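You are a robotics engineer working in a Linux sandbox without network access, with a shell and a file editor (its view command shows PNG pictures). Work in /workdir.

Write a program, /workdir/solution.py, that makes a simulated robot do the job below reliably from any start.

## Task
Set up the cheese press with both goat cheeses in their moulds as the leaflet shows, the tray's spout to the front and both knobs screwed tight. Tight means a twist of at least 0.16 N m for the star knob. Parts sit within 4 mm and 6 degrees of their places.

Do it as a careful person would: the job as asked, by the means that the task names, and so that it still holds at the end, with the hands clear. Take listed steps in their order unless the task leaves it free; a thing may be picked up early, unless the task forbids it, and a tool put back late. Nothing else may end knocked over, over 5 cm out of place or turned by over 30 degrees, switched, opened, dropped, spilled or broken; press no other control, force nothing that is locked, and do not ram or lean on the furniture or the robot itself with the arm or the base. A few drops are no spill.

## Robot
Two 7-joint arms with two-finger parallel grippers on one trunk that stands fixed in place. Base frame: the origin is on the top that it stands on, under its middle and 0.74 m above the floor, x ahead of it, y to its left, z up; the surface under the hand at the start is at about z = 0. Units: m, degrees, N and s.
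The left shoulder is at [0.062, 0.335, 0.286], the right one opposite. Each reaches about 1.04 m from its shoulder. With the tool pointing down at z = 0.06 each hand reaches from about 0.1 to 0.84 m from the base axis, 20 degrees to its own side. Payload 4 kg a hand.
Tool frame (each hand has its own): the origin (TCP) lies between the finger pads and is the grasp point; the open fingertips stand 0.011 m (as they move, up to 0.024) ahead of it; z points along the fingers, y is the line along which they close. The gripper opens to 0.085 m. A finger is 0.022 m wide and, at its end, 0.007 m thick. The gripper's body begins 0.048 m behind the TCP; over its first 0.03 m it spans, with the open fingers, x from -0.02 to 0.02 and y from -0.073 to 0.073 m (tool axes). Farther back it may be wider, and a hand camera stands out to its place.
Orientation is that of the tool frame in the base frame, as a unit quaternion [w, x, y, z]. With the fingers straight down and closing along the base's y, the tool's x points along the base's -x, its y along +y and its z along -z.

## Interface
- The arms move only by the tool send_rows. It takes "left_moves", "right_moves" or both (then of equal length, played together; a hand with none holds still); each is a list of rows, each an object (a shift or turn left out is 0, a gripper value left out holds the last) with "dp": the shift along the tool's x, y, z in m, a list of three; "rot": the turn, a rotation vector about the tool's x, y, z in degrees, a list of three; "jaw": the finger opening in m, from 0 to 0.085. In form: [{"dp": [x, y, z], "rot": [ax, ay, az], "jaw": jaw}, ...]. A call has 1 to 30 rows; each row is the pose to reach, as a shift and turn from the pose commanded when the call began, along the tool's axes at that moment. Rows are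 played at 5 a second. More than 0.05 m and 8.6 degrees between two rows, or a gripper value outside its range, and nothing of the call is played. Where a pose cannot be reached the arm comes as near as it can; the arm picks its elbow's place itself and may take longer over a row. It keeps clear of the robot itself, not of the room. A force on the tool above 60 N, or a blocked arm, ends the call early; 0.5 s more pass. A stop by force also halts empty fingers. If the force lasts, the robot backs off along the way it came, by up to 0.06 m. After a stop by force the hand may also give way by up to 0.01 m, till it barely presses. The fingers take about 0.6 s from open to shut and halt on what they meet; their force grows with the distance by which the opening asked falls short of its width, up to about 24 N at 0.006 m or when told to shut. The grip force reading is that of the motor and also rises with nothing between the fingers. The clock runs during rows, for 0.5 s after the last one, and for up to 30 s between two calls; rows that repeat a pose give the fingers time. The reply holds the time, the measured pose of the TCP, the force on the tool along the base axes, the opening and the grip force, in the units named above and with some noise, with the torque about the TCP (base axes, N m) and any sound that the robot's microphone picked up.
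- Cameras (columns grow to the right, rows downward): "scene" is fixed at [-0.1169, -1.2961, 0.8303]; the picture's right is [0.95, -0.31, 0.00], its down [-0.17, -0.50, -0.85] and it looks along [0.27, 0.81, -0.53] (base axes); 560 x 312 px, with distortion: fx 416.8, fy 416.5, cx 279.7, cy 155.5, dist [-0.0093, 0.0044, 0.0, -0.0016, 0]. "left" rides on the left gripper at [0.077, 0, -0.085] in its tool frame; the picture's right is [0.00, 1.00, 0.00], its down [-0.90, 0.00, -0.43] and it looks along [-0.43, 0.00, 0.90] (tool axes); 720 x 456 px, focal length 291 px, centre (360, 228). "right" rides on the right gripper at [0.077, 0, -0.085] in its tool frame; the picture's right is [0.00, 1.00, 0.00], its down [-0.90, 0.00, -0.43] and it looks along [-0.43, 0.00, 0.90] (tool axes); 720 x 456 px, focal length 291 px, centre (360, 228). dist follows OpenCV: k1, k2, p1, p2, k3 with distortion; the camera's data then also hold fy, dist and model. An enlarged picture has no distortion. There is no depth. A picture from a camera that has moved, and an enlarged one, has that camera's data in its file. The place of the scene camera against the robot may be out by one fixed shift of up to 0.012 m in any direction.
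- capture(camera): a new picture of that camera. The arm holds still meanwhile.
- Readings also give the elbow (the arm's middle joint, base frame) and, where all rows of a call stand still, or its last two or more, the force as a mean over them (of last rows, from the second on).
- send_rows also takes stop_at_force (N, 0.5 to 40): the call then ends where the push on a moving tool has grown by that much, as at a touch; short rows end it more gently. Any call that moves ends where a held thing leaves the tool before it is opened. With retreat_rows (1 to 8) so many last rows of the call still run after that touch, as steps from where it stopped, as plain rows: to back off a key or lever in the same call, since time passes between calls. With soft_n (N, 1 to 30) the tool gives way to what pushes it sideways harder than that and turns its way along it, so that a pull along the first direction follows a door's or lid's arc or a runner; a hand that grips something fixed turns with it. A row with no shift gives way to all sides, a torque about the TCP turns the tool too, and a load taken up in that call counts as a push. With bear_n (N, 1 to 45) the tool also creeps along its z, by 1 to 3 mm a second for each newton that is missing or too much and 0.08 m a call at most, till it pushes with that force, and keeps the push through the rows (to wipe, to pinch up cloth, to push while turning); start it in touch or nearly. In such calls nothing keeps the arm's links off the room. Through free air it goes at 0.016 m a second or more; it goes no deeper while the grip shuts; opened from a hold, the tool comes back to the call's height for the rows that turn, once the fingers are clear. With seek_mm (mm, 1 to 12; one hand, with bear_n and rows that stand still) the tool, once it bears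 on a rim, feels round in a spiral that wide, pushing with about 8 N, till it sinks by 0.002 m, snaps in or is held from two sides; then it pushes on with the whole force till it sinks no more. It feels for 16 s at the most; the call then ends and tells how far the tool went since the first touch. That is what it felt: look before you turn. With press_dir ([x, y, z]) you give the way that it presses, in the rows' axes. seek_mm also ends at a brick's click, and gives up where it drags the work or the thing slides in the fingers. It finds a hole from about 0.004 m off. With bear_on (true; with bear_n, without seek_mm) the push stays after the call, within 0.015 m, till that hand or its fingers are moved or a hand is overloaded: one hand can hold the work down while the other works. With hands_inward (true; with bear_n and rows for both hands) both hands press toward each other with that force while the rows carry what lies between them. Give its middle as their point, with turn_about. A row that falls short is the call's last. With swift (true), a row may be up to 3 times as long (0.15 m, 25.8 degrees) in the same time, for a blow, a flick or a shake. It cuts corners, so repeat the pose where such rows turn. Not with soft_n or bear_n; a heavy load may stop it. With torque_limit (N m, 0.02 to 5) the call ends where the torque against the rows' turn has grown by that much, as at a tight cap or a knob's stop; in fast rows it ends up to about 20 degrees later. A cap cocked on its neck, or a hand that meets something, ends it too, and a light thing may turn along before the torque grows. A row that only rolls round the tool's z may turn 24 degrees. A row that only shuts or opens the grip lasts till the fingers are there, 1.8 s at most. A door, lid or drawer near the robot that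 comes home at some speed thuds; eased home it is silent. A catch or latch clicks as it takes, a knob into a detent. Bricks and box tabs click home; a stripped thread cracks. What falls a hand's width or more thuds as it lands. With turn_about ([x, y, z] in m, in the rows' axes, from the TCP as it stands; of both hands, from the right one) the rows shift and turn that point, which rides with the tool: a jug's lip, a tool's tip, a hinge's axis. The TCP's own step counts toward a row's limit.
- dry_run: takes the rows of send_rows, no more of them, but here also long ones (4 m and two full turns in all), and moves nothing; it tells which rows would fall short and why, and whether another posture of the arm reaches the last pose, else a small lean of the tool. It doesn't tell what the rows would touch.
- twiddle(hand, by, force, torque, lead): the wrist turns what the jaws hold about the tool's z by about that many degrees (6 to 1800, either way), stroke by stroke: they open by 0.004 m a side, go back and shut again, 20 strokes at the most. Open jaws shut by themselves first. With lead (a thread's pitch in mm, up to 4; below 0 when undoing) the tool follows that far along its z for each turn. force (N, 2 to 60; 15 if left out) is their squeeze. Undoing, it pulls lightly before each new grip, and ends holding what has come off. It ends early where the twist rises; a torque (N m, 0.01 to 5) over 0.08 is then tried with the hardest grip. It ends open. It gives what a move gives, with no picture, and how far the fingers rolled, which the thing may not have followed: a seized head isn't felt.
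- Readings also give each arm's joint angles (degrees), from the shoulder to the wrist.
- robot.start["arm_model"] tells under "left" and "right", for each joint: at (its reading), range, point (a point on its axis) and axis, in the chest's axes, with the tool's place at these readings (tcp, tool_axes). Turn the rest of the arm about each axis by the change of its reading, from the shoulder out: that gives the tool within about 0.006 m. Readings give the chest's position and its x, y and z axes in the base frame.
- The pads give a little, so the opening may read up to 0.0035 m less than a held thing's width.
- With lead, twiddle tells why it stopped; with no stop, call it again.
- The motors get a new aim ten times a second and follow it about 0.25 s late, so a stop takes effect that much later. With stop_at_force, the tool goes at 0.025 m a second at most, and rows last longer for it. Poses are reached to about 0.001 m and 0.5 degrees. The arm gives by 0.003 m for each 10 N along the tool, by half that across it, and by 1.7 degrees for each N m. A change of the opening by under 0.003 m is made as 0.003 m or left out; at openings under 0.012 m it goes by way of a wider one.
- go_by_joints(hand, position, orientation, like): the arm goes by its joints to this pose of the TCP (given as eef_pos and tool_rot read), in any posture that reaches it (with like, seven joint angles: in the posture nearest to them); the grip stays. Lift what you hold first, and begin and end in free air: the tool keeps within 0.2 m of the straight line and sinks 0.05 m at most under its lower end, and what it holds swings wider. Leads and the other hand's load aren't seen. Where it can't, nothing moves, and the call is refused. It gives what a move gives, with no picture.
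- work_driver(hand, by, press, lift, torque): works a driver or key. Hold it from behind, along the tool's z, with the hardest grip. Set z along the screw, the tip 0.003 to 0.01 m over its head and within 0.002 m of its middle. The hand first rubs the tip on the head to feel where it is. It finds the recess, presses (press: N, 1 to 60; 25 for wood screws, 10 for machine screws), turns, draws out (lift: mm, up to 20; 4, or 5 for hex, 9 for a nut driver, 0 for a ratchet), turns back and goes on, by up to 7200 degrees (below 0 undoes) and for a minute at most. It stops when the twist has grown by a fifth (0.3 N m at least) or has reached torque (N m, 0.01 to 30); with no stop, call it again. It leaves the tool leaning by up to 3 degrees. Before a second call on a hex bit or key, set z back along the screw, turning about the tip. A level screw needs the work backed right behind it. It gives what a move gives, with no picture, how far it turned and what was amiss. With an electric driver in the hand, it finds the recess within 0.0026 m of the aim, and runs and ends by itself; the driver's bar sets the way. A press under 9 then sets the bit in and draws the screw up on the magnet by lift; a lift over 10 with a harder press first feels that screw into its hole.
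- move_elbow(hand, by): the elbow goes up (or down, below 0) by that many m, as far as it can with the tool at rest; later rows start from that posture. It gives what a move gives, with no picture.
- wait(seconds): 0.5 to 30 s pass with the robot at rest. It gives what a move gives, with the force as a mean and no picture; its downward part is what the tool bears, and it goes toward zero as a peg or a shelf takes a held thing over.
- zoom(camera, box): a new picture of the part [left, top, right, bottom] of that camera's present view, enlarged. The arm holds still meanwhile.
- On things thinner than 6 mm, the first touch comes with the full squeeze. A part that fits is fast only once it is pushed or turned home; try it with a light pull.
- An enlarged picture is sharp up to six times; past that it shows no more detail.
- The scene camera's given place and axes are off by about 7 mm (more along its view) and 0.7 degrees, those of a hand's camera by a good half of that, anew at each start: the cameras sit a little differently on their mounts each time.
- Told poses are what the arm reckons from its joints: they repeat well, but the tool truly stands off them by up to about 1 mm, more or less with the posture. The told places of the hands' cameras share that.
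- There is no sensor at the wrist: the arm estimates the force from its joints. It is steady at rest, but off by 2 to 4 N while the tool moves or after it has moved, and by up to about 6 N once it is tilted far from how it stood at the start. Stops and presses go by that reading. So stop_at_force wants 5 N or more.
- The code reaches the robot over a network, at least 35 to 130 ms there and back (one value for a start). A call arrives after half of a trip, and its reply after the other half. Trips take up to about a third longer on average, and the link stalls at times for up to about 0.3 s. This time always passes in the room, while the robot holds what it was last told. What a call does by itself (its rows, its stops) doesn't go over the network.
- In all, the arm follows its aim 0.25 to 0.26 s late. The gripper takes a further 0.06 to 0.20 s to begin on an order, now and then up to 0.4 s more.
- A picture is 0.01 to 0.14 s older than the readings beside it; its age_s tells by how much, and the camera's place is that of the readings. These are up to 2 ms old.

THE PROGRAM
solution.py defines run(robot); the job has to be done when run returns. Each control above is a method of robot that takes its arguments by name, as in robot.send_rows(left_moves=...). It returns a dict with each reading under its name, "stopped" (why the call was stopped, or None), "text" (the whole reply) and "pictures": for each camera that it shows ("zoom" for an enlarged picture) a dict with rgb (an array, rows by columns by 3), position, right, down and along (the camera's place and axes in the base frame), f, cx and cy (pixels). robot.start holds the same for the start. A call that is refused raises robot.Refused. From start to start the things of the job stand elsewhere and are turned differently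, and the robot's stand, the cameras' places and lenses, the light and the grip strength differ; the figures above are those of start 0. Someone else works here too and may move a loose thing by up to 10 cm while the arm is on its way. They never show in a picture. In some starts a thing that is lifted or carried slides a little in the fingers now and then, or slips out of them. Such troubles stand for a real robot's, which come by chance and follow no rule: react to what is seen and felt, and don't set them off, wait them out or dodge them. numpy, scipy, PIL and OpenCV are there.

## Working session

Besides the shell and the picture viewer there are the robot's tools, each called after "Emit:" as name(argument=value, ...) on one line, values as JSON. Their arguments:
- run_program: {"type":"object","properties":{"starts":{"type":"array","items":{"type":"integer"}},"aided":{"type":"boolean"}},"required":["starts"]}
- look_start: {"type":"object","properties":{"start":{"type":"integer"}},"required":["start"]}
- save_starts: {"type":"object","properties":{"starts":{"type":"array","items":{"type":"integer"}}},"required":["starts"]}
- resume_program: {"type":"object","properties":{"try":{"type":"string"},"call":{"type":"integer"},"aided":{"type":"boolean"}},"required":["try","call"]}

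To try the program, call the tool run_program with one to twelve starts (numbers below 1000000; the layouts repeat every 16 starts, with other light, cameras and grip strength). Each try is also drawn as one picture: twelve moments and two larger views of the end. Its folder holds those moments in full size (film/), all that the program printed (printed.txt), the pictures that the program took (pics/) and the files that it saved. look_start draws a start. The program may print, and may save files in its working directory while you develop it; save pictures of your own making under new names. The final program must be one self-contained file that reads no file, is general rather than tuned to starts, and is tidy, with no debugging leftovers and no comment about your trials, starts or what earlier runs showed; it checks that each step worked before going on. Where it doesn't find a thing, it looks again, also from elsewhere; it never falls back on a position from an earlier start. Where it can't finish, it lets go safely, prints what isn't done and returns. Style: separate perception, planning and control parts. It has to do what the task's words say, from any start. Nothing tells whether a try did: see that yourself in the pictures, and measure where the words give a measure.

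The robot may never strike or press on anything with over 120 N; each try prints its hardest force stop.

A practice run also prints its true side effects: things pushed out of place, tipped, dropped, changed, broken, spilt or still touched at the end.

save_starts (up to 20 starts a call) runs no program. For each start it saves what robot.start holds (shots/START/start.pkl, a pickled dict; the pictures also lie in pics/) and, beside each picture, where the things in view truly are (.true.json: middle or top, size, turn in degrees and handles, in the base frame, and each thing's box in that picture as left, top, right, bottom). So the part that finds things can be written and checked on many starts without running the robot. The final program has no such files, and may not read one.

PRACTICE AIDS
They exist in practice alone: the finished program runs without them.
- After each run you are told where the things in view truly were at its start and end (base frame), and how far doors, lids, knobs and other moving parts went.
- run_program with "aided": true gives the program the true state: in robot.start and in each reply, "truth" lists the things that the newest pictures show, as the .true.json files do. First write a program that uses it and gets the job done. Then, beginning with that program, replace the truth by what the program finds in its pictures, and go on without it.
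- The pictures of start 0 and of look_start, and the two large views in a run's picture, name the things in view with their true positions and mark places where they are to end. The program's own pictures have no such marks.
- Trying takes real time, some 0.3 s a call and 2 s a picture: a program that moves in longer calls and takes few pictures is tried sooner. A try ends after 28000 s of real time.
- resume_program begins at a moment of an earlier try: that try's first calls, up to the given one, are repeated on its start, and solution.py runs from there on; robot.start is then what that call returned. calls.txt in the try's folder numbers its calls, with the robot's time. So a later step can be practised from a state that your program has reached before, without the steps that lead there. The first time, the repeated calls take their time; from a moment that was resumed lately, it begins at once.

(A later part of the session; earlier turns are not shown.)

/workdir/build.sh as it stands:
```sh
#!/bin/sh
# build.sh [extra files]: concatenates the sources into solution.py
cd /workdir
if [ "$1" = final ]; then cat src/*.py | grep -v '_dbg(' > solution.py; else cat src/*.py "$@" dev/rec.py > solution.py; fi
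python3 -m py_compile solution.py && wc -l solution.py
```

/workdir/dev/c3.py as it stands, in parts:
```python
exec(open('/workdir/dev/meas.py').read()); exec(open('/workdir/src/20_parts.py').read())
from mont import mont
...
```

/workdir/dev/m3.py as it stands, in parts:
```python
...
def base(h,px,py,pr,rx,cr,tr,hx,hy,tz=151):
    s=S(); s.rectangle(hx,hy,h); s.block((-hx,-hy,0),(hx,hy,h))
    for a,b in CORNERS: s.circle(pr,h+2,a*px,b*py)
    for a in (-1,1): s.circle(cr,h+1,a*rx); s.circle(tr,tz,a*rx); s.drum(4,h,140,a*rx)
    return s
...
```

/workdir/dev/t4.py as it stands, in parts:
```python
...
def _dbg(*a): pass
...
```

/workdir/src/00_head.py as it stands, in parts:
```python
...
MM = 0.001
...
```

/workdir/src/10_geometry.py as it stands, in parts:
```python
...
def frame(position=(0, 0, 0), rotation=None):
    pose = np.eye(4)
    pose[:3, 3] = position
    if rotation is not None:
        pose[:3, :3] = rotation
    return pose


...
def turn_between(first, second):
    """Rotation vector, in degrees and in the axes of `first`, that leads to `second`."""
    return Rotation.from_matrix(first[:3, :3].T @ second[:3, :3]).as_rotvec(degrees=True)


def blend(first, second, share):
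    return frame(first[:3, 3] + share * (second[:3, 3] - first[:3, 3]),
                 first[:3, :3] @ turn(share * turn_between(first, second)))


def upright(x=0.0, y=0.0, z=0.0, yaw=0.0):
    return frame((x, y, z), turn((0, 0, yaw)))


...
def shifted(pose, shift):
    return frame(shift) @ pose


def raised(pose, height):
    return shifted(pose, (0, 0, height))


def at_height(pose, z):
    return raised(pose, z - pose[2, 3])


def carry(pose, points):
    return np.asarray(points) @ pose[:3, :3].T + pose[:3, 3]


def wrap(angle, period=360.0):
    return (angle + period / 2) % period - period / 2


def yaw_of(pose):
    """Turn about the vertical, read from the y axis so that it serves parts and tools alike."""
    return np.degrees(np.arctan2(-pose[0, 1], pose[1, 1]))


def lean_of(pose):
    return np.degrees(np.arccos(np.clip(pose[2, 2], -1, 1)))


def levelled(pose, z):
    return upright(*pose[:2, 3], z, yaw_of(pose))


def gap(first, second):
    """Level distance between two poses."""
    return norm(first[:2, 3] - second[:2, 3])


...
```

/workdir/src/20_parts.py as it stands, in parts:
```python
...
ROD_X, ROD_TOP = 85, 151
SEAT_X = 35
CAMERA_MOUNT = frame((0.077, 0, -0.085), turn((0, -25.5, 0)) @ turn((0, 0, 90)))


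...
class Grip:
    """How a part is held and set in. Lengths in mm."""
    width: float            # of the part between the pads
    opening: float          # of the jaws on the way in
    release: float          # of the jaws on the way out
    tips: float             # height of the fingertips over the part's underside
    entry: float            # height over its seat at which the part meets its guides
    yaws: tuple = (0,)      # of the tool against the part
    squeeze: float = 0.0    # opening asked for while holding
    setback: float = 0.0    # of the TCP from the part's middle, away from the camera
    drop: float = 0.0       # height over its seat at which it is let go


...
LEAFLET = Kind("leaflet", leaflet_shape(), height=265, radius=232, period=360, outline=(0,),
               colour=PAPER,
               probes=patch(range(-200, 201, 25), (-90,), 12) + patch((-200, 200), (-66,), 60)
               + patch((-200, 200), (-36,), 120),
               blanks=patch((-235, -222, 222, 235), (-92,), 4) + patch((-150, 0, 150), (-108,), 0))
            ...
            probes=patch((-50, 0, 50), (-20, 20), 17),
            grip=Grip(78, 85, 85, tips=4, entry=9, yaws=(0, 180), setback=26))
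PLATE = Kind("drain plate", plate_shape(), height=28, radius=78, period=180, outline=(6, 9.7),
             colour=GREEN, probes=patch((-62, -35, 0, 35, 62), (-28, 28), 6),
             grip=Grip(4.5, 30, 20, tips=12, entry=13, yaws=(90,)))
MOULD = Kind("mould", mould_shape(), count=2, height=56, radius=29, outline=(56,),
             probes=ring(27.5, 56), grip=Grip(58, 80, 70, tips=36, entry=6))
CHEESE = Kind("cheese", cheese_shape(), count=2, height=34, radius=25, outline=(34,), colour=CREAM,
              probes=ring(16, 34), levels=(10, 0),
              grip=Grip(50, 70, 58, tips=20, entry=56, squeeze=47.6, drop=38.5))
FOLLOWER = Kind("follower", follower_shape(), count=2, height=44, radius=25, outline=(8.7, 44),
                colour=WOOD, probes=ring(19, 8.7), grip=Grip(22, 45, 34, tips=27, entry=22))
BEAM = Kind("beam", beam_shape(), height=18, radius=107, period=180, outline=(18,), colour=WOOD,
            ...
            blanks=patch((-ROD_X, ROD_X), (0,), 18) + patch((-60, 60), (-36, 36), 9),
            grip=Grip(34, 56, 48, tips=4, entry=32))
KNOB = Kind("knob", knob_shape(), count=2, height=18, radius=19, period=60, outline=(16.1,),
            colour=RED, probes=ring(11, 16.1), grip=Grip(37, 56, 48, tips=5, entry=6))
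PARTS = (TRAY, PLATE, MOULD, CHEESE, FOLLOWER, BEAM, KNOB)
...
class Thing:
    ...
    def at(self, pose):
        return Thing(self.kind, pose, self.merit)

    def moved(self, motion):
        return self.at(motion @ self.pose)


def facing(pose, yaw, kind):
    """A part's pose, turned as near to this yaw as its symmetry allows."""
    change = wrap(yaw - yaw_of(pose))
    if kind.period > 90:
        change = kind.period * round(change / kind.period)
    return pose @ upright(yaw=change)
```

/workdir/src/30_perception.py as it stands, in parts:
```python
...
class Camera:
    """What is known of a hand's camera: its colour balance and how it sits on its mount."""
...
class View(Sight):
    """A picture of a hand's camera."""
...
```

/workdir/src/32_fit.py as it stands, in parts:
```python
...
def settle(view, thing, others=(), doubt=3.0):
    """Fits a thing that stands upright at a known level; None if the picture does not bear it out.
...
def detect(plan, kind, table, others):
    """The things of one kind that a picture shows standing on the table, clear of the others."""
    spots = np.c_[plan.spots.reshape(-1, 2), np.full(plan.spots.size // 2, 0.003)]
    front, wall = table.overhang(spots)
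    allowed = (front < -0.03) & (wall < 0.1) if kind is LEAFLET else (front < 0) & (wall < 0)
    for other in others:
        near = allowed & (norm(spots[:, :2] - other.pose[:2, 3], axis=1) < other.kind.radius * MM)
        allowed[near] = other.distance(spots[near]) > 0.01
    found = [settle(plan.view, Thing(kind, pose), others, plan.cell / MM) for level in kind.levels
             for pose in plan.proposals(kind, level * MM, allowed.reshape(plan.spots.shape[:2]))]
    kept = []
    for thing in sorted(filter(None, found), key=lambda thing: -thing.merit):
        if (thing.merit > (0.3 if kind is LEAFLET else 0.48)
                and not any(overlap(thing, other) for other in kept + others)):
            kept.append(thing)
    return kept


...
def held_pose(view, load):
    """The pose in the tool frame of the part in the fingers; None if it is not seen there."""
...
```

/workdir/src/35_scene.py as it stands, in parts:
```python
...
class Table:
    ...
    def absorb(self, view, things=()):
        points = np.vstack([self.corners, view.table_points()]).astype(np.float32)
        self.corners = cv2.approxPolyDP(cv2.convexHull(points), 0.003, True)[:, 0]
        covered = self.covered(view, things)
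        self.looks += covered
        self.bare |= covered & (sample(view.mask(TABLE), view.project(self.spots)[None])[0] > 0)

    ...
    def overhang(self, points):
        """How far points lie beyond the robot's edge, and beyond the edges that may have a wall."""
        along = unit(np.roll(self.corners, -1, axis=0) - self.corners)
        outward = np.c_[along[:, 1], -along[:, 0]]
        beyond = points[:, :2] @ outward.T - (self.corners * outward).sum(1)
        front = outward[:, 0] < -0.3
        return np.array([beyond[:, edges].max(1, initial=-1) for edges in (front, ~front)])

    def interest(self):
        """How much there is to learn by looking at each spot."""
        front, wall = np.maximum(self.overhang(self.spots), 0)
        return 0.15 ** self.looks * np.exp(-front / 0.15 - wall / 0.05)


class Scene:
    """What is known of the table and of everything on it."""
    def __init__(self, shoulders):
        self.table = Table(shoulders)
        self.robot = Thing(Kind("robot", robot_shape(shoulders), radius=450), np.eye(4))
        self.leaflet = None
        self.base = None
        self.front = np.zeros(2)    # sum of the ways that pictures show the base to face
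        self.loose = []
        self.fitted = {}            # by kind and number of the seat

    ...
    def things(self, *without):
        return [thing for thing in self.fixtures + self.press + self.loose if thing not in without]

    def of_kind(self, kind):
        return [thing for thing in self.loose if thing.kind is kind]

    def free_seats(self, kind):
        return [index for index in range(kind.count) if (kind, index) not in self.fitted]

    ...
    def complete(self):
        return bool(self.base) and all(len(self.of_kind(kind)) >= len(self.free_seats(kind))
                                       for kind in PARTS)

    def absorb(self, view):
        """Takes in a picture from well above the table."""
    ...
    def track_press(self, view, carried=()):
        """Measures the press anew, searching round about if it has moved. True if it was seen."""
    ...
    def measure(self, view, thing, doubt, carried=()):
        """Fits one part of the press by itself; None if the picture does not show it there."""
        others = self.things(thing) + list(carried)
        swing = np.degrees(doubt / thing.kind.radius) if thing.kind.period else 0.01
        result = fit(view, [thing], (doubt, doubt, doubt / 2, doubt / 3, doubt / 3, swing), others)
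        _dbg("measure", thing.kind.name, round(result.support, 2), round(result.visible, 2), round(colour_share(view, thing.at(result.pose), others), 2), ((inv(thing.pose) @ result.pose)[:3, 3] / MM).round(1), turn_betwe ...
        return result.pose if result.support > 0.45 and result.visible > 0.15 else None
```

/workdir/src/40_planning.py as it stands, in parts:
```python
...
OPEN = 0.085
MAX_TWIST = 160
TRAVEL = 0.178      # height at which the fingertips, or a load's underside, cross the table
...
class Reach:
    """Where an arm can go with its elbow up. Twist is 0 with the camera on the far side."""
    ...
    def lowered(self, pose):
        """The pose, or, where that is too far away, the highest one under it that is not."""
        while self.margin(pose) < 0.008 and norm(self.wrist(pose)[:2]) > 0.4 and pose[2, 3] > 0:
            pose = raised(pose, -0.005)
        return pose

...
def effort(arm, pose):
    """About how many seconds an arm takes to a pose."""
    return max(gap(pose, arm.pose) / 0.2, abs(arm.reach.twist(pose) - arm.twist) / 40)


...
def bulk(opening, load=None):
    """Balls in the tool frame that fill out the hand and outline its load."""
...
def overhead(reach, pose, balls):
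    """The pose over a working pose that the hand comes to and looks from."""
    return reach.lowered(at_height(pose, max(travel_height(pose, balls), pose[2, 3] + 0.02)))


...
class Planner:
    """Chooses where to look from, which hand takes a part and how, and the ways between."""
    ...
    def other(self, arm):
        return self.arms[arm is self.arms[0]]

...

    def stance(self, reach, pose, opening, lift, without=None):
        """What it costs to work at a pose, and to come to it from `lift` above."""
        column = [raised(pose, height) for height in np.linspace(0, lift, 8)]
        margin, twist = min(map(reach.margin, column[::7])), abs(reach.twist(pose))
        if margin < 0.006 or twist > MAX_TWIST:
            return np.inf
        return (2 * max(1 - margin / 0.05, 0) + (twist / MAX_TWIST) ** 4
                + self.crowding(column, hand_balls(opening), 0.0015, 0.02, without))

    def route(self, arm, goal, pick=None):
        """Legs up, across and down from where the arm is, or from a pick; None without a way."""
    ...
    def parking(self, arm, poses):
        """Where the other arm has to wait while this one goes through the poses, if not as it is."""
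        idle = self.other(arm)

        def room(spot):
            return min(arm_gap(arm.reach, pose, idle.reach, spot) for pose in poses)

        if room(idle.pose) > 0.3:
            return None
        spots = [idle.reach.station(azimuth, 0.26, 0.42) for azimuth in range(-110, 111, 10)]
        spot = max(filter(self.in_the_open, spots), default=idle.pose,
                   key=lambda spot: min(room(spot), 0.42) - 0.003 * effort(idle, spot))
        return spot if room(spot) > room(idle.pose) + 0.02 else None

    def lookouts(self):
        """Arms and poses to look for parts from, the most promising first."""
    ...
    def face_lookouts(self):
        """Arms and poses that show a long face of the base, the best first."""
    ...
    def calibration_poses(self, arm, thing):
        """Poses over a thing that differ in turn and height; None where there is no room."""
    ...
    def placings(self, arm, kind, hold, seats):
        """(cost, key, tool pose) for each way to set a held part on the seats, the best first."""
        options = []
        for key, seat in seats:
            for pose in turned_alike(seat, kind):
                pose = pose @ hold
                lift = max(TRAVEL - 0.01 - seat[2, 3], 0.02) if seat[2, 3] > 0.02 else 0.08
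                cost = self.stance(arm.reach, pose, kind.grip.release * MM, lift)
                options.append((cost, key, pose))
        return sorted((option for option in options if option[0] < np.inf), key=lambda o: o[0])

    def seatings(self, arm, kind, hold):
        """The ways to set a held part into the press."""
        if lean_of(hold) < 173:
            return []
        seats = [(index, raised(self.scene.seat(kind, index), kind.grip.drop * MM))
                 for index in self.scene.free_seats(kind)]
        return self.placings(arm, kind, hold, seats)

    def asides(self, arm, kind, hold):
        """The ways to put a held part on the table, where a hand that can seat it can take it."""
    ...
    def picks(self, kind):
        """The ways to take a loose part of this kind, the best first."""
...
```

View /workdir/dev/a.png

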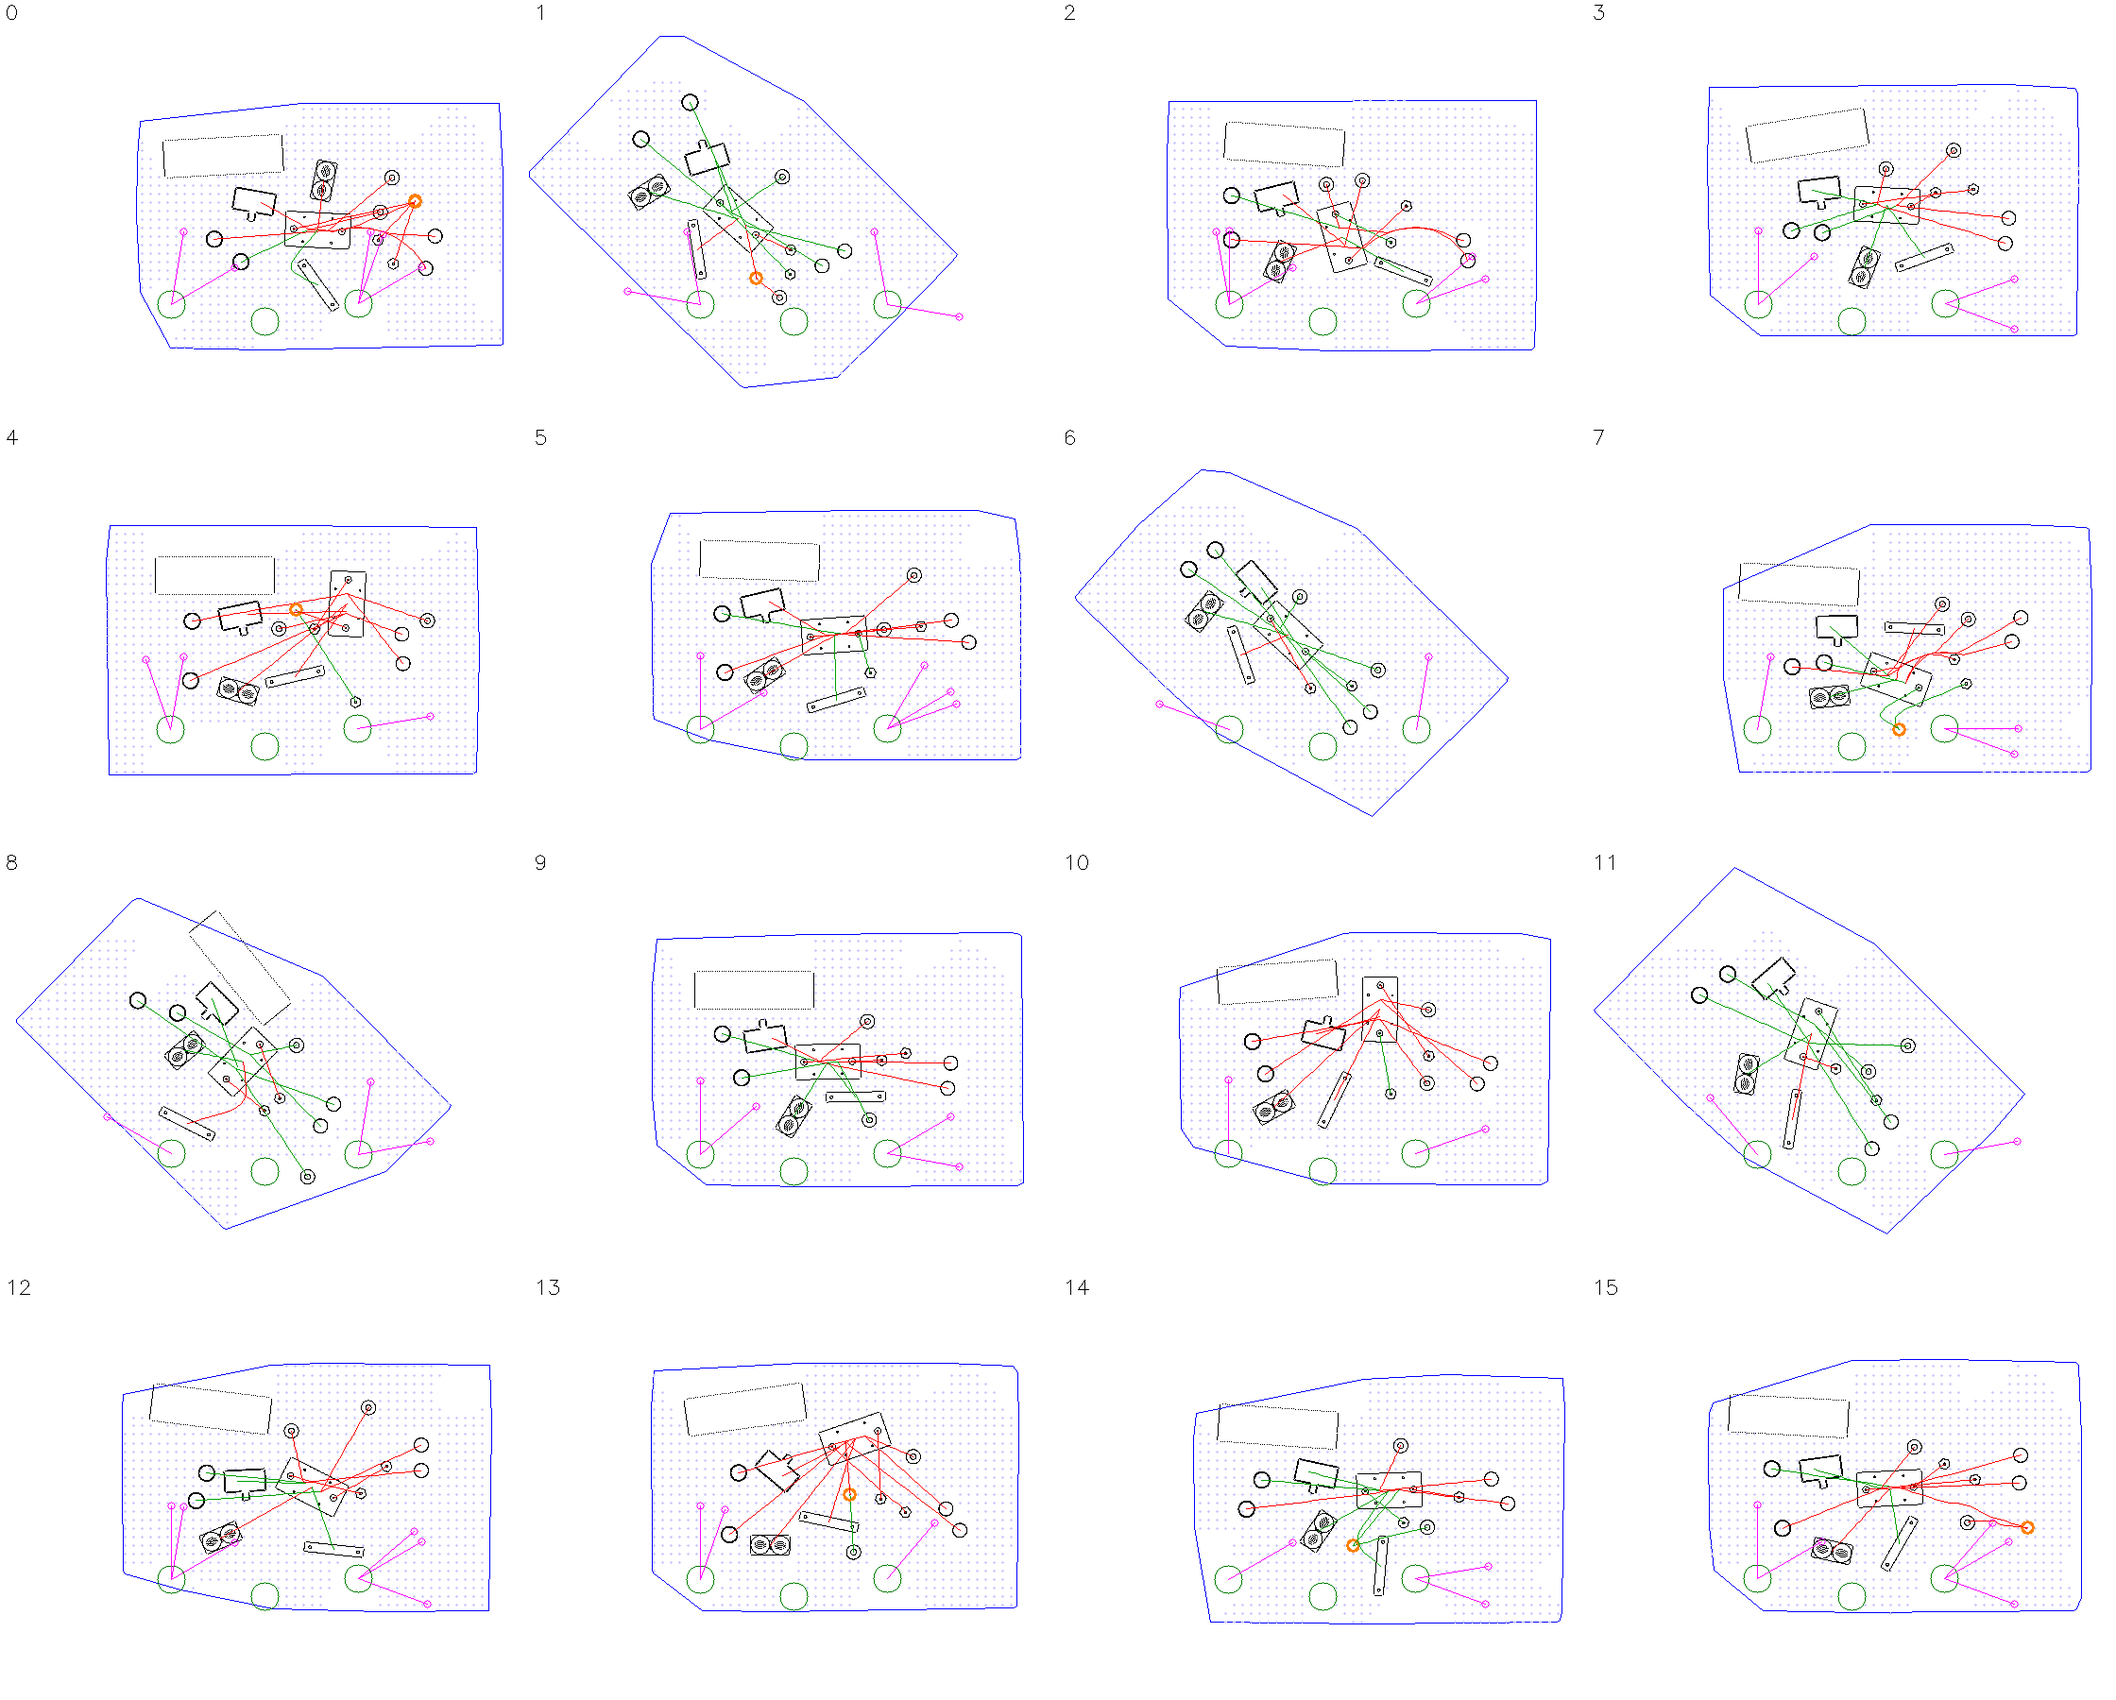

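```bash
cd /workdir; python3 - <<'E'
p='src/35_scene.py'; s=open(p).read()
s=s.replace('''        """How far points lie beyond the robot's edge, and beyond the edges that may have a wall."""''','''        """How far points lie beyond the near edges, and beyond the far ones, where walls may be."""''')
s=s.replace('''        front = outward[:, 0] < -0.3
        return np.array([beyond[:, edges].max(1, initial=-1) for edges in (front, ~front)])''','''        far = outward[:, 0] > 0.3
        return np.array([beyond[:, edges].max(1, initial=-1) for edges in (~far, far)])''')
s=s.replace('''        front, wall = np.maximum(self.overhang(self.spots), 0)
        return 0.15 ** self.looks * np.exp(-front / 0.15 - wall / 0.05)''','''        return 0.15 ** self.looks * np.exp(-np.maximum(self.overhang(self.spots), 0).sum(0) / 0.06)''')
open(p,'w').write(s)
p='src/32_fit.py'; s=open(p).read()
s=s.replace('''    front, wall = table.overhang(spots)
    allowed = (front < -0.03) & (wall < 0.1) if kind is LEAFLET else (front < 0) & (wall < 0)
''','''    limits = [[-0.03], [0.1]] if kind is LEAFLET else 0
    allowed = (table.overhang(spots) < limits).all(0)
''')
open(p,'w').write(s)
p='src/40_planning.py'; s=open(p).read()
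s=s.replace('''        spot = max(filter(self.in_the_open, spots), default=idle.pose,
                   key=lambda spot: min(room(spot), 0.42) - 0.003 * effort(idle, spot))
''','''        spot = max(filter(self.in_the_open, spots), default=idle.pose, key=merit)
''')
s=s.replace('''        if room(idle.pose) > 0.3:
''','''        def merit(spot):
            over_edge = max(self.scene.table.overhang(spot[None, :3, 3])[0, 0] + 0.1, 0)
            return min(room(spot), 0.4) - 0.15 * over_edge - 0.003 * effort(idle, spot)

        if room(idle.pose) > 0.3:
''')
s=s.replace('''    def stance(self, reach, pose, opening, lift, without=None):''','''    def stance(self, arm, pose, opening, lift, without=None):''')
s=s.replace('''        margin, twist = min(map(reach.margin, column[::7])), abs(reach.twist(pose))
''','''        margin, twist = min(map(arm.reach.margin, column[::7])), abs(arm.reach.twist(pose))
''')
s=s.replace('''        return (2 * max(1 - margin / 0.05, 0) + (twist / MAX_TWIST) ** 4
''','''        trespass = max(0.33 - norm(pose[:2, 3] - self.other(arm).reach.shoulder[:2]), 0)
        return (2 * max(1 - margin / 0.05, 0) + (twist / MAX_TWIST) ** 4 + 12 * trespass
''')
s=s.replace("self.stance(arm.reach, pose","self.stance(arm, pose")
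open(p,'w').write(s)
E
cat > src/50_control.py <<'E'


# ----------------------------------------------------------------------------
# Control
# ----------------------------------------------------------------------------

MAX_ROWS = 30


class Setback(Exception):
    """A step did not go as planned."""


def paced(leg, step, swing):
    """Poses along a leg, a row apart, with a gentle start and end."""
    lengths = [max(norm(b[:3, 3] - a[:3, 3]) / step, norm(turn_between(a, b)) / swing, 1e-6)
               for a, b in zip(leg, leg[1:])]
    marks = np.r_[0, np.cumsum(lengths)]
    count = int(np.ceil(marks[-1] + 1)) if marks[-1] > 0.4 else 1
    speeds = np.ones(count)
    speeds[[0, -1]] = 0.5
    places = np.interp(np.cumsum(speeds) / speeds.sum() * marks[-1], marks, range(len(leg)))
    return [blend(leg[int(place)], leg[min(int(place) + 1, len(leg) - 1)], place % 1)
            for place in places]


class Rig:
    """The link to the robot, with its latest readings."""

    def __init__(self, robot):
        self.robot = robot
        self.readings = dict(robot.start)

    def call(self, control, **arguments):
        try:
            reply = getattr(self.robot, control)(**arguments)
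        except self.robot.Refused as refusal:
            raise Setback(f"{control} was refused: {refusal}") from None
        self.readings.update(reply)
        return reply


class Arm:
    """One arm with its gripper and camera. The pose of its load is in the tool frame."""

    def __init__(self, rig, name):
        self.rig = rig
        self.name = name
        self.reach = Reach(rig.readings, name)
        self.camera = Camera(rig.readings["pictures"][name])
        self.load = None

    def reading(self, name):
        return self.rig.readings[f"{self.name}_{name}"]

    @property
    def pose(self):
        w, x, y, z = self.reading("tool_rot")
        return frame(self.reading("eef_pos"), Rotation.from_quat((x, y, z, w)).as_matrix())

    @property
    def opening(self):
        return min(max(self.reading("gripper_width"), 0.0), OPEN)

    @property
    def twist(self):
        return self.reach.twist(self.pose, self.reach.roll_sense * self.reading("joint angles")[6])

    def view(self, picture):
        return View(self.camera, picture, self.reading("eef_pos"), self.opening)

    def look(self):
        return self.view(self.rig.call("capture", camera=self.name)["pictures"][self.name])

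    def rows(self, poses, jaw=None):
        here = self.pose
        rows = [{"dp": carry(inv(here), pose[:3, 3]).tolist(),
                 "rot": turn_between(here, pose).tolist()} for pose in poses]
        if jaw is not None:
            rows = [dict(row, jaw=float(jaw)) for row in rows]
        return {f"{self.name}_moves": rows}

    def can_follow(self, legs):
        poses = [pose for leg in legs for pose in leg[3:-1:3] + leg[-1:]]
        try:
            reply = self.rig.call("dry_run", **self.rows(poses))
        except Setback:
            return False
        return "fall short" not in reply["text"]

    def play(self, poses, jaw=None, **options):
        return self.rig.call("send_rows", **self.rows(poses, jaw), **options)

    def follow(self, legs, jaw=None):
        """Moves along the legs of a route, and checks that it got there."""
        step, swing = (0.03, 7.0) if self.load else (0.04, 7.5)
        batches = [[]]
        for leg in legs:
            poses = paced(leg, step, swing)
            for part in np.array_split(poses, -(-len(poses) // (MAX_ROWS - 1))):
                if len(batches[-1]) + len(part) >= MAX_ROWS:
                    batches.append([])
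                batches[-1].extend(part)
        batches[-1].append(batches[-1][-1])
        for poses in batches:
            reply = self.play(poses, jaw)
            if reply["stopped"]:
                raise Setback(f"the {self.name} arm was stopped: {reply['stopped']}")
            if (norm(self.pose[:3, 3] - poses[-1][:3, 3]) > 0.008
                    or norm(turn_between(self.pose, poses[-1])) > 4):
                raise Setback(f"the {self.name} arm fell short of a pose")

    def move(self, goal, jaw=None):
        self.follow([[self.pose, goal]], jaw)

    def rise(self, height, jaw=None):
        self.move(self.reach.lowered(raised(self.pose, height)), jaw)

    def align(self, goal):
        """Moves to a pose close by, and works off what error is left."""
        for _ in range(3):
            self.move(goal)
            if gap(self.pose, goal) < 0.4 * MM:
                break

    def feel_towards(self, goal, force):
        """Moves slowly and straight to a pose, or till it touches. True if it touched."""
        poses = paced([self.pose, goal], max(0.004, norm(goal[:3, 3] - self.pose[:3, 3]) / 27), 2)
        stopped = self.play(poses + [goal], stop_at_force=force)["stopped"]
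        if stopped and "left the tool" in stopped:
            raise Setback(f"the {self.name} arm was stopped: {stopped}")
        return bool(stopped)

    def set_jaw(self, opening):
        self.rig.call("send_rows", **{f"{self.name}_moves": [{"jaw": float(opening)}] * 2})

    def grips(self, kind):
        """Whether the fingers bear on something as wide as this part."""
        grip = kind.grip
        return (abs(self.opening / MM - grip.width) < 3.6 and self.reading("grasp_force") > 1
                and self.opening / MM > grip.squeeze + 0.6)

    def screw(self, angle, torque):
        """Turns a knob down by this angle. True if it came up against the torque first."""
        reply = self.rig.call("twiddle", hand=self.name, by=float(angle), torque=torque, lead=PITCH)
        return bool(reply["stopped"]) or reply["fingers rolled"] < angle - 10
E
cat > src/60_job.py <<'E'


# ----------------------------------------------------------------------------
# The job
# ----------------------------------------------------------------------------

class Job:
    def __init__(self, robot):
        rig = Rig(robot)
        self.arms = [Arm(rig, name) for name in ("left", "right")]
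        self.scene = Scene([arm.reach.shoulder for arm in self.arms])
        self.planner = Planner(self.scene, self.arms)
        self.first_views = [arm.view(robot.start["pictures"][arm.name]) for arm in self.arms]

    # Getting about

    def make_room(self, arm, legs):
        """Takes the other arm out of the way of this route."""
        spot = self.planner.parking(arm, [pose for leg in legs for pose in leg[::3]])
        idle = self.planner.other(arm)
        way = spot is not None and self.planner.route(idle, spot)
        if way:
            idle.follow(way)

    def travel(self, arm, goal, jaw=None, onward=()):
        """Goes to a pose. False, without going, if it or the legs onward from it are out of reach."""
        legs = self.planner.route(arm, goal)
        if legs is None:
            return False
        self.make_room(arm, [*legs, *onward])
        if not arm.can_follow([*legs, *onward]):
            return False
        arm.follow(legs, jaw)
        return True

    def look_from(self, lookouts):
        """Takes in the view from the first of these arms and poses that can be reached."""
        for arm, pose in lookouts[:10]:
            if self.travel(arm, pose, OPEN):
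                self.scene.absorb(arm.look())
                return
        raise Setback("no place to look from can be reached")

    # Finding things

    def search(self, found, limit):
        for _ in range(limit):
            if found():
                break
            self.look_from(self.planner.lookouts())

    def survey(self):
        """Finds the base, its front, the leaflet and, if they show, all the parts."""
        scene = self.scene
        for view in self.first_views:
            scene.table.absorb(view)
        for view in self.first_views:
            scene.absorb(view)
        self.search(lambda: scene.complete() and scene.leaflet, 5)
        self.search(lambda: scene.base, 8)
        for _ in range(8):
            if scene.base and not scene.front_known:
                self.look_from(self.planner.face_lookouts())
        if not scene.front_known:
            raise Setback("the front of the press was not found")

    def calibrate(self, arm, part):
        """Measures how a hand's camera sits, on the base or else on a part."""
        for thing in (self.scene.base, part):
            poses = self.planner.calibration_poses(arm, thing)
            if not arm.camera.calibrated and poses and self.travel(arm, poses[0], OPEN):
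                views = [arm.look()]
                for pose in poses[1:]:
                    arm.move(pose)
                    views.append(arm.look())
                self.scene.absorb(views[1])
                target = min(self.scene.things(self.scene.robot), key=lambda other: (
                    other.kind is not thing.kind, gap(other.pose, thing.pose)))
                if calibrate(views, target, self.scene.things(target)):
                    self.scene.absorb(views[1])
        if not arm.camera.calibrated:
            raise Setback(f"the {arm.name} camera could not be calibrated")

    # Taking a part

    def come_over(self, kind):
        """Brings a hand over a part of this kind, following it if it has moved."""
        if not self.scene.of_kind(kind):
            self.scene.table.looks[:] = 0
            self.search(lambda: self.scene.of_kind(kind), 8)
        seen_from = None
        for _ in range(5):
            for pick in self.planner.picks(kind)[:12]:
                arm = pick.arm
                if not arm.camera.calibrated:
                    self.calibrate(arm, pick.thing)
                    break
                above = overhead(arm.reach, pick.pose, bulk(OPEN))
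                if (arm is seen_from and gap(above, arm.pose) < 0.025
                        and norm(turn_between(above, arm.pose)) < 20):
                    return pick
                onward = [[above, pick.pose]]
                if pick.place is not None:
                    onward += self.planner.route(arm, pick.place, pick) or []
                if self.travel(arm, above, kind.grip.opening * MM, onward):
                    self.scene.absorb(arm.look())
                    seen_from = arm
                    break
        raise Setback(f"no {kind.name} was found within reach")

    def take(self, kind):
        pick = self.come_over(kind)
        arm, grip = pick.arm, kind.grip
        hover = (kind.height - grip.tips + 12) * MM
        arm.follow([[arm.pose, at_height(pick.pose, arm.pose[2, 3])],
                    [at_height(pick.pose, arm.pose[2, 3]), raised(pick.pose, hover)]])
        thing = settle(arm.look(), pick.thing, self.scene.things(pick.thing))
        if thing is None:
            raise Setback(f"the {kind.name} is no longer there")
        _dbg("settle", kind.name, round(thing.merit, 2), (thing.pose[:3, 3] / MM).round(1), round(yaw_of(thing.pose), 1), ((thing.pose - pick.thing.pose)[:2, 3] / MM).round(1))
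        pose = facing(thing.pose, yaw_of(pick.pose @ inv(pick.hold)), kind) @ pick.hold
        arm.move(raised(pose, hover))
        if arm.feel_towards(pose, 8) and arm.pose[2, 3] > pose[2, 3] + 0.003:
            raise Setback(f"the fingers met something on the way to the {kind.name}")
        arm.align(pose)
        arm.set_jaw(grip.squeeze * MM)
        if not arm.grips(kind):
            raise Setback(f"the fingers did not close on the {kind.name}")
        self.scene.loose.remove(pick.thing)
        held = inv(arm.pose) @ thing.pose
        nominal = inv(pick.hold) @ upright(yaw=0 if kind.period > 90 else wrap(yaw_of(thing.pose) - yaw_of(pose @ inv(pick.hold))))
        arm.load = thing.at(shifted(nominal, (held - nominal)[:3, 3] * (1, 0, 1)))
        arm.move(raised(arm.pose, 0.025))
        self.check_load(arm, arm.look())

    def check_load(self, arm, view):
        """Measures how the part lies in the fingers."""
        pose = held_pose(view, arm.load) if arm.grips(arm.load.kind) else None
        if pose is None:
            raise Setback(f"the {arm.load.kind.name} is not in the fingers as it should be")
        arm.load.pose = pose

    # Setting a part down

    def carry_to(self, arm, placings):
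        """Carries the load over the first of these places that can be reached; gives its key."""
        for _, key, pose in placings[:6]:
            above = overhead(arm.reach, pose, bulk(OPEN, arm.load))
            if self.travel(arm, above, None, [[above, pose]]):
                return key, pose
        return None, None

    def sight_seat(self, arm, index):
        """Measures load and seat in one picture, and gives the tool pose that brings them together."""
        scene, kind, view = self.scene, arm.load.kind, arm.look()
        self.check_load(arm, view)
        load = arm.load.moved(view.tool)
        if not scene.track_press(view, [load]):
            raise Setback("the press is not in view")
        support = scene.support(kind, index)
        pose = None if support is scene.base else scene.measure(view, support, 0.6, [load])
        if pose is not None:
            support.pose = levelled(pose, support.pose[2, 3])
        seat = raised(scene.seat(kind, index), kind.grip.drop * MM)
        return facing(seat, yaw_of(load.pose), kind) @ inv(arm.load.pose)

    def insert(self, arm, index):
        """Lowers the load from overhead onto its seat. True if it went home."""
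        grip = arm.load.kind.grip
        hover = (grip.entry - grip.drop + 7) * MM
        goal = self.sight_seat(arm, index)
        if gap(goal, arm.pose) > 0.02 or lean_of(goal) < 173:
            raise Setback("the seat or the load has shifted")
        arm.move(at_height(goal, arm.pose[2, 3]))
        for offset in ((0, 0, 0), (0, 0, 0), (1, 0, 0), (-1, 0, 0), (0, 1, 0), (0, -1, 0)):
            for _ in range(3):
                arm.move(raised(goal, hover))
                goal = self.sight_seat(arm, index)
                if gap(goal, arm.pose) < 0.003:
                    break
            aim = goal @ frame(np.array(offset) * 1.2 * MM)
            arm.align(raised(aim, hover - 0.003))
            touched = arm.feel_towards(raised(aim, -0.004 * (not grip.drop)), 6)
            height = (arm.pose[2, 3] - goal[2, 3]) / MM
            _dbg("insert", arm.load.kind.name, touched, round(height, 1), ((arm.pose - goal)[:2, 3] / MM).round(1))
            if height < 2:
                return True
        arm.move(raised(goal, hover))
        return False

    def let_go(self, arm):
        arm.set_jaw(arm.load.kind.grip.release * MM)
        arm.load = None

    def confirm(self, arm, thing, index):
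        """Backs off, and checks in a picture that a part sits on its seat."""
        scene, kind = self.scene, thing.kind
        thing = thing.at(facing(scene.seat(kind, index), yaw_of(thing.pose), kind))
        arm.move(overhead(arm.reach, raised(arm.pose, 0.02), bulk(OPEN)), kind.grip.release * MM)
        view = arm.look()
        before = scene.base.pose
        scene.track_press(view, [thing])
        thing = thing.moved(scene.base.pose @ inv(before))
        pose = scene.measure(view, thing, 2.0)
        if pose is None or norm((pose - thing.pose)[:3, 3]) > 0.0035 or lean_of(pose) > 4:
            raise Setback(f"the {kind.name} does not sit on its seat")
        scene.fitted[kind, index] = thing.at(levelled(pose, thing.pose[2, 3]))

    def put_aside(self, arm):
        """Stands the load on a free spot of the table, to be taken anew."""
        kind = arm.load.kind
        _, pose = self.carry_to(arm, self.planner.asides(arm, kind, inv(arm.load.pose)))
        if pose is None:
            raise Setback(f"there is no room to put the {kind.name} down")
        self.check_load(arm, arm.look())
        spot = levelled(arm.pose @ arm.load.pose, 0)
        pose = spot @ inv(arm.load.pose)
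        arm.move(raised(pose, 0.02))
        arm.feel_towards(raised(pose, -0.003), 5)
        self.scene.loose.append(arm.load.at(spot))
        self.let_go(arm)
        arm.move(overhead(arm.reach, arm.pose, bulk(OPEN)))

    def deliver(self, arm):
        kind = arm.load.kind
        index, pose = self.carry_to(arm, self.planner.seatings(arm, kind, inv(arm.load.pose)))
        if pose is not None and self.insert(arm, index):
            thing = arm.load.moved(arm.pose)
            if kind is KNOB:
                arm.screw(360, 0.25)
                arm.load = None
            else:
                self.let_go(arm)
            self.confirm(arm, thing, index)
        else:
            self.put_aside(arm)

    def recover(self):
        """After a setback: gives up a load that is lost, and takes empty hands up out of the way."""
        for arm in self.arms:
            if arm.load and not arm.grips(arm.load.kind):
                arm.load = None
            if not arm.load and arm.pose[2, 3] < TRAVEL:
                arm.set_jaw(min(arm.opening + 0.012, OPEN))
                arm.move(overhead(arm.reach, arm.pose, bulk(OPEN)))
                self.scene.absorb(arm.look())

    def fit_all(self, kind):
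        for _ in range(8 * kind.count):
            if not self.scene.free_seats(kind):
                return
            try:
                carrier = next((arm for arm in self.arms if arm.load), None)
                if carrier:
                    self.deliver(carrier)
                else:
                    self.take(kind)
            except Setback as setback:
                print(str(setback)[:100])
                _dbg("SETBACK", setback)
                self.recover()
        if self.scene.free_seats(kind):
            raise Setback(f"a {kind.name} could not be fitted")


def run(robot):
    job = Job(robot)
    try:
        job.survey()
        for kind in PARTS:
            job.fit_all(kind)
    except Setback as setback:
        print("Not done:", setback)
E
python3 - <<'E'
p='/workdir/src/20_parts.py'; s=open(p).read()
s=s.replace("SEAT_X = 35\n","SEAT_X = 35\nPITCH = 1.25\n")
s=s.replace('''    tips: float             # height''','''    squeeze: float          # asked of the jaws while holding
    tips: float             # height''').replace("    squeeze: float = 0.0    # opening asked for while holding\n","")
s=s.replace("Grip(78, 85, 85, tips","Grip(78, 85, 85, 68, tips").replace("Grip(4.5, 30, 20, tips","Grip(4.5, 30, 20, 0, tips").replace("Grip(58, 80, 70, tips","Grip(58, 80, 70, 48, tips").replace("Grip(50, 70, 58, tips=20, entry=56, squeeze=47.6, drop=38.5)","Grip(50, 70, 58, 47.6, tips=20, entry=56, drop=38.5)").replace("Grip(22, 45, 34, tips","Grip(22, 45, 34, 12, tips").replace("Grip(34, 56, 48, tips","Grip(34, 56, 48, 24, tips").replace("Grip(37, 56, 48, tips","Grip(37, 56, 48, 26, tips")
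open(p,'w').write(s)
E
python3 dev/t4.py; ./build.sh
```

```text
0 8s face191 lcal1 rcal1 tr:r2.6 pl:r1.0 mo:l0.4 mo:r1.1 ch:r1.9 ch:r2.4 fo:r1.6 fo:r1.7 gap0.15 gap0.15 be:l2.9 kn:r9.6/t8>aside kn:r0.0 kn:r11.3/t16>aside kn:r0.1
1 7s face241 lcal1 rcal1 tr:l2.5 pl:l0.9 mo:l0.3 mo:l1.8 ch:r2.5 ch:l3.2 fo:l1.6 gap0.20 z0.29 fo:l10.8/t8>aside gap0.20 gap0.20 fo:l3.1 gap0.18 gap0.18 be:r2.9 kn:l0.3 kn:l0.3
2 7s face302 lcal1 rcal1 tr:r2.2 pl:r1.9 mo:l0.2 mo:r2.3 ch:r2.0 ch:r3.7 fo:r1.6 fo:r1.6 gap0.12 gap0.12 be:l3.7 kn:r0.2 kn:l2.1
3 6s face212 lcal1 rcal1 tr:l2.2 pl:r0.9 mo:l0.1 mo:l0.2 ch:r1.7 ch:r1.9 fo:r1.6 fo:r1.7 gap0.18 gap0.18 be:l2.1 kn:r0.2 kn:r0.2
4 7s face245 lcal1 rcal1 tr:r2.4 pl:r1.7 mo:r1.3 gap0.18 gap0.18 mo:r2.1 ch:r1.8 ch:r1.9 fo:r1.6 fo:r1.7 be:r0.2 kn:r0.1 gap0.10 gap0.10 kn:l12.6/t8>aside kn:r0.3
5 6s face196 lcal1 rcal1 tr:r2.5 pl:l0.9 mo:l0.2 mo:r1.8 ch:r1.9 ch:r1.9 fo:r1.6 fo:r1.7 be:l1.9 kn:r0.1 kn:l2.0
6 6s face285 lcal1 rcal1 tr:l2.3 pl:l0.8 mo:l0.2 mo:l0.2 ch:l3.0 gap0.17 gap0.17 ch:l3.8 fo:l1.6 fo:l2.7 be:l1.1 kn:l0.2 kn:r0.9
7 6s face156 lcal1 rcal1 tr:l2.9 pl:l2.3 mo:r0.4 mo:l2.8 ch:r1.8 ch:r3.4 fo:r1.7 fo:r3.0 be:r0.2 kn:r1.7 kn:r11.7/t16>aside kn:r1.3
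8 7s face286 lcal1 rcal1 tr:l2.9 pl:l0.8 mo:l0.2 mo:l0.3 gap0.20 gap0.20 ch:l3.5 gap0.17 gap0.17 ch:l3.8 fo:l1.6 gap0.20 gap0.20 fo:l3.4 gap0.11 gap0.11 be:r5.5 kn:r0.2 kn:r0.2
9 6s face201 lcal1 rcal1 tr:r2.6 pl:l0.8 mo:l0.2 mo:l0.2 ch:r1.8 ch:r1.9 fo:r1.6 gap0.14 gap0.14 fo:l4.2 be:l1.3 kn:r0.2 kn:r0.2
10 5s face232 lcal1 rcal1 tr:r3.3 pl:r2.1 mo:r0.5 mo:r1.3 ch:r1.9 ch:r1.9 fo:r1.6 fo:r2.9 be:r0.3 kn:r0.2 kn:l2.9
11 6s face294 lcal1 rcal1 tr:l2.4 pl:l1.0 mo:l0.2 mo:l0.2 ch:l3.2 ch:l3.3 fo:r1.6 fo:l1.8 gap0.17 gap0.17 be:r2.4 kn:r0.2 kn:l0.6
12 6s face231 lcal1 rcal1 tr:l2.2 pl:r2.2 mo:l0.1 mo:l0.2 ch:r1.8 ch:r1.9 fo:r1.6 fo:r1.7 gap0.13 gap0.13 be:l3.6 kn:r0.2 kn:r0.2
13 6s face174 lcal1 rcal1 tr:r2.4 pl:r1.5 mo:r0.2 gap0.19 gap0.19 mo:r2.0 ch:r1.9 ch:r1.9 fo:r1.6 gap0.15 gap0.15 fo:l10.5>aside fo:r1.7 be:r0.3 kn:r0.4 kn:r2.0
14 8s face154 lcal1 rcal1 tr:l2.2 pl:l0.8 mo:l0.3 mo:r1.4 ch:r1.9 ch:r1.9 fo:r1.6 fo:r11.1/t16>aside fo:r1.5 gap0.11 gap0.13 be:l3.0 kn:r0.1 kn:l9.7>aside kn:r0.4
15 6s face208 lcal1 rcal1 tr:l2.2 pl:l1.1 mo:l0.2 gap0.18 gap0.18 mo:r2.0 ch:r1.9 ch:r1.9 fo:r1.6 fo:r10.4/t8>aside fo:r1.5 be:l1.9 kn:r0.1 kn:r0.2
1846 solution.py
```

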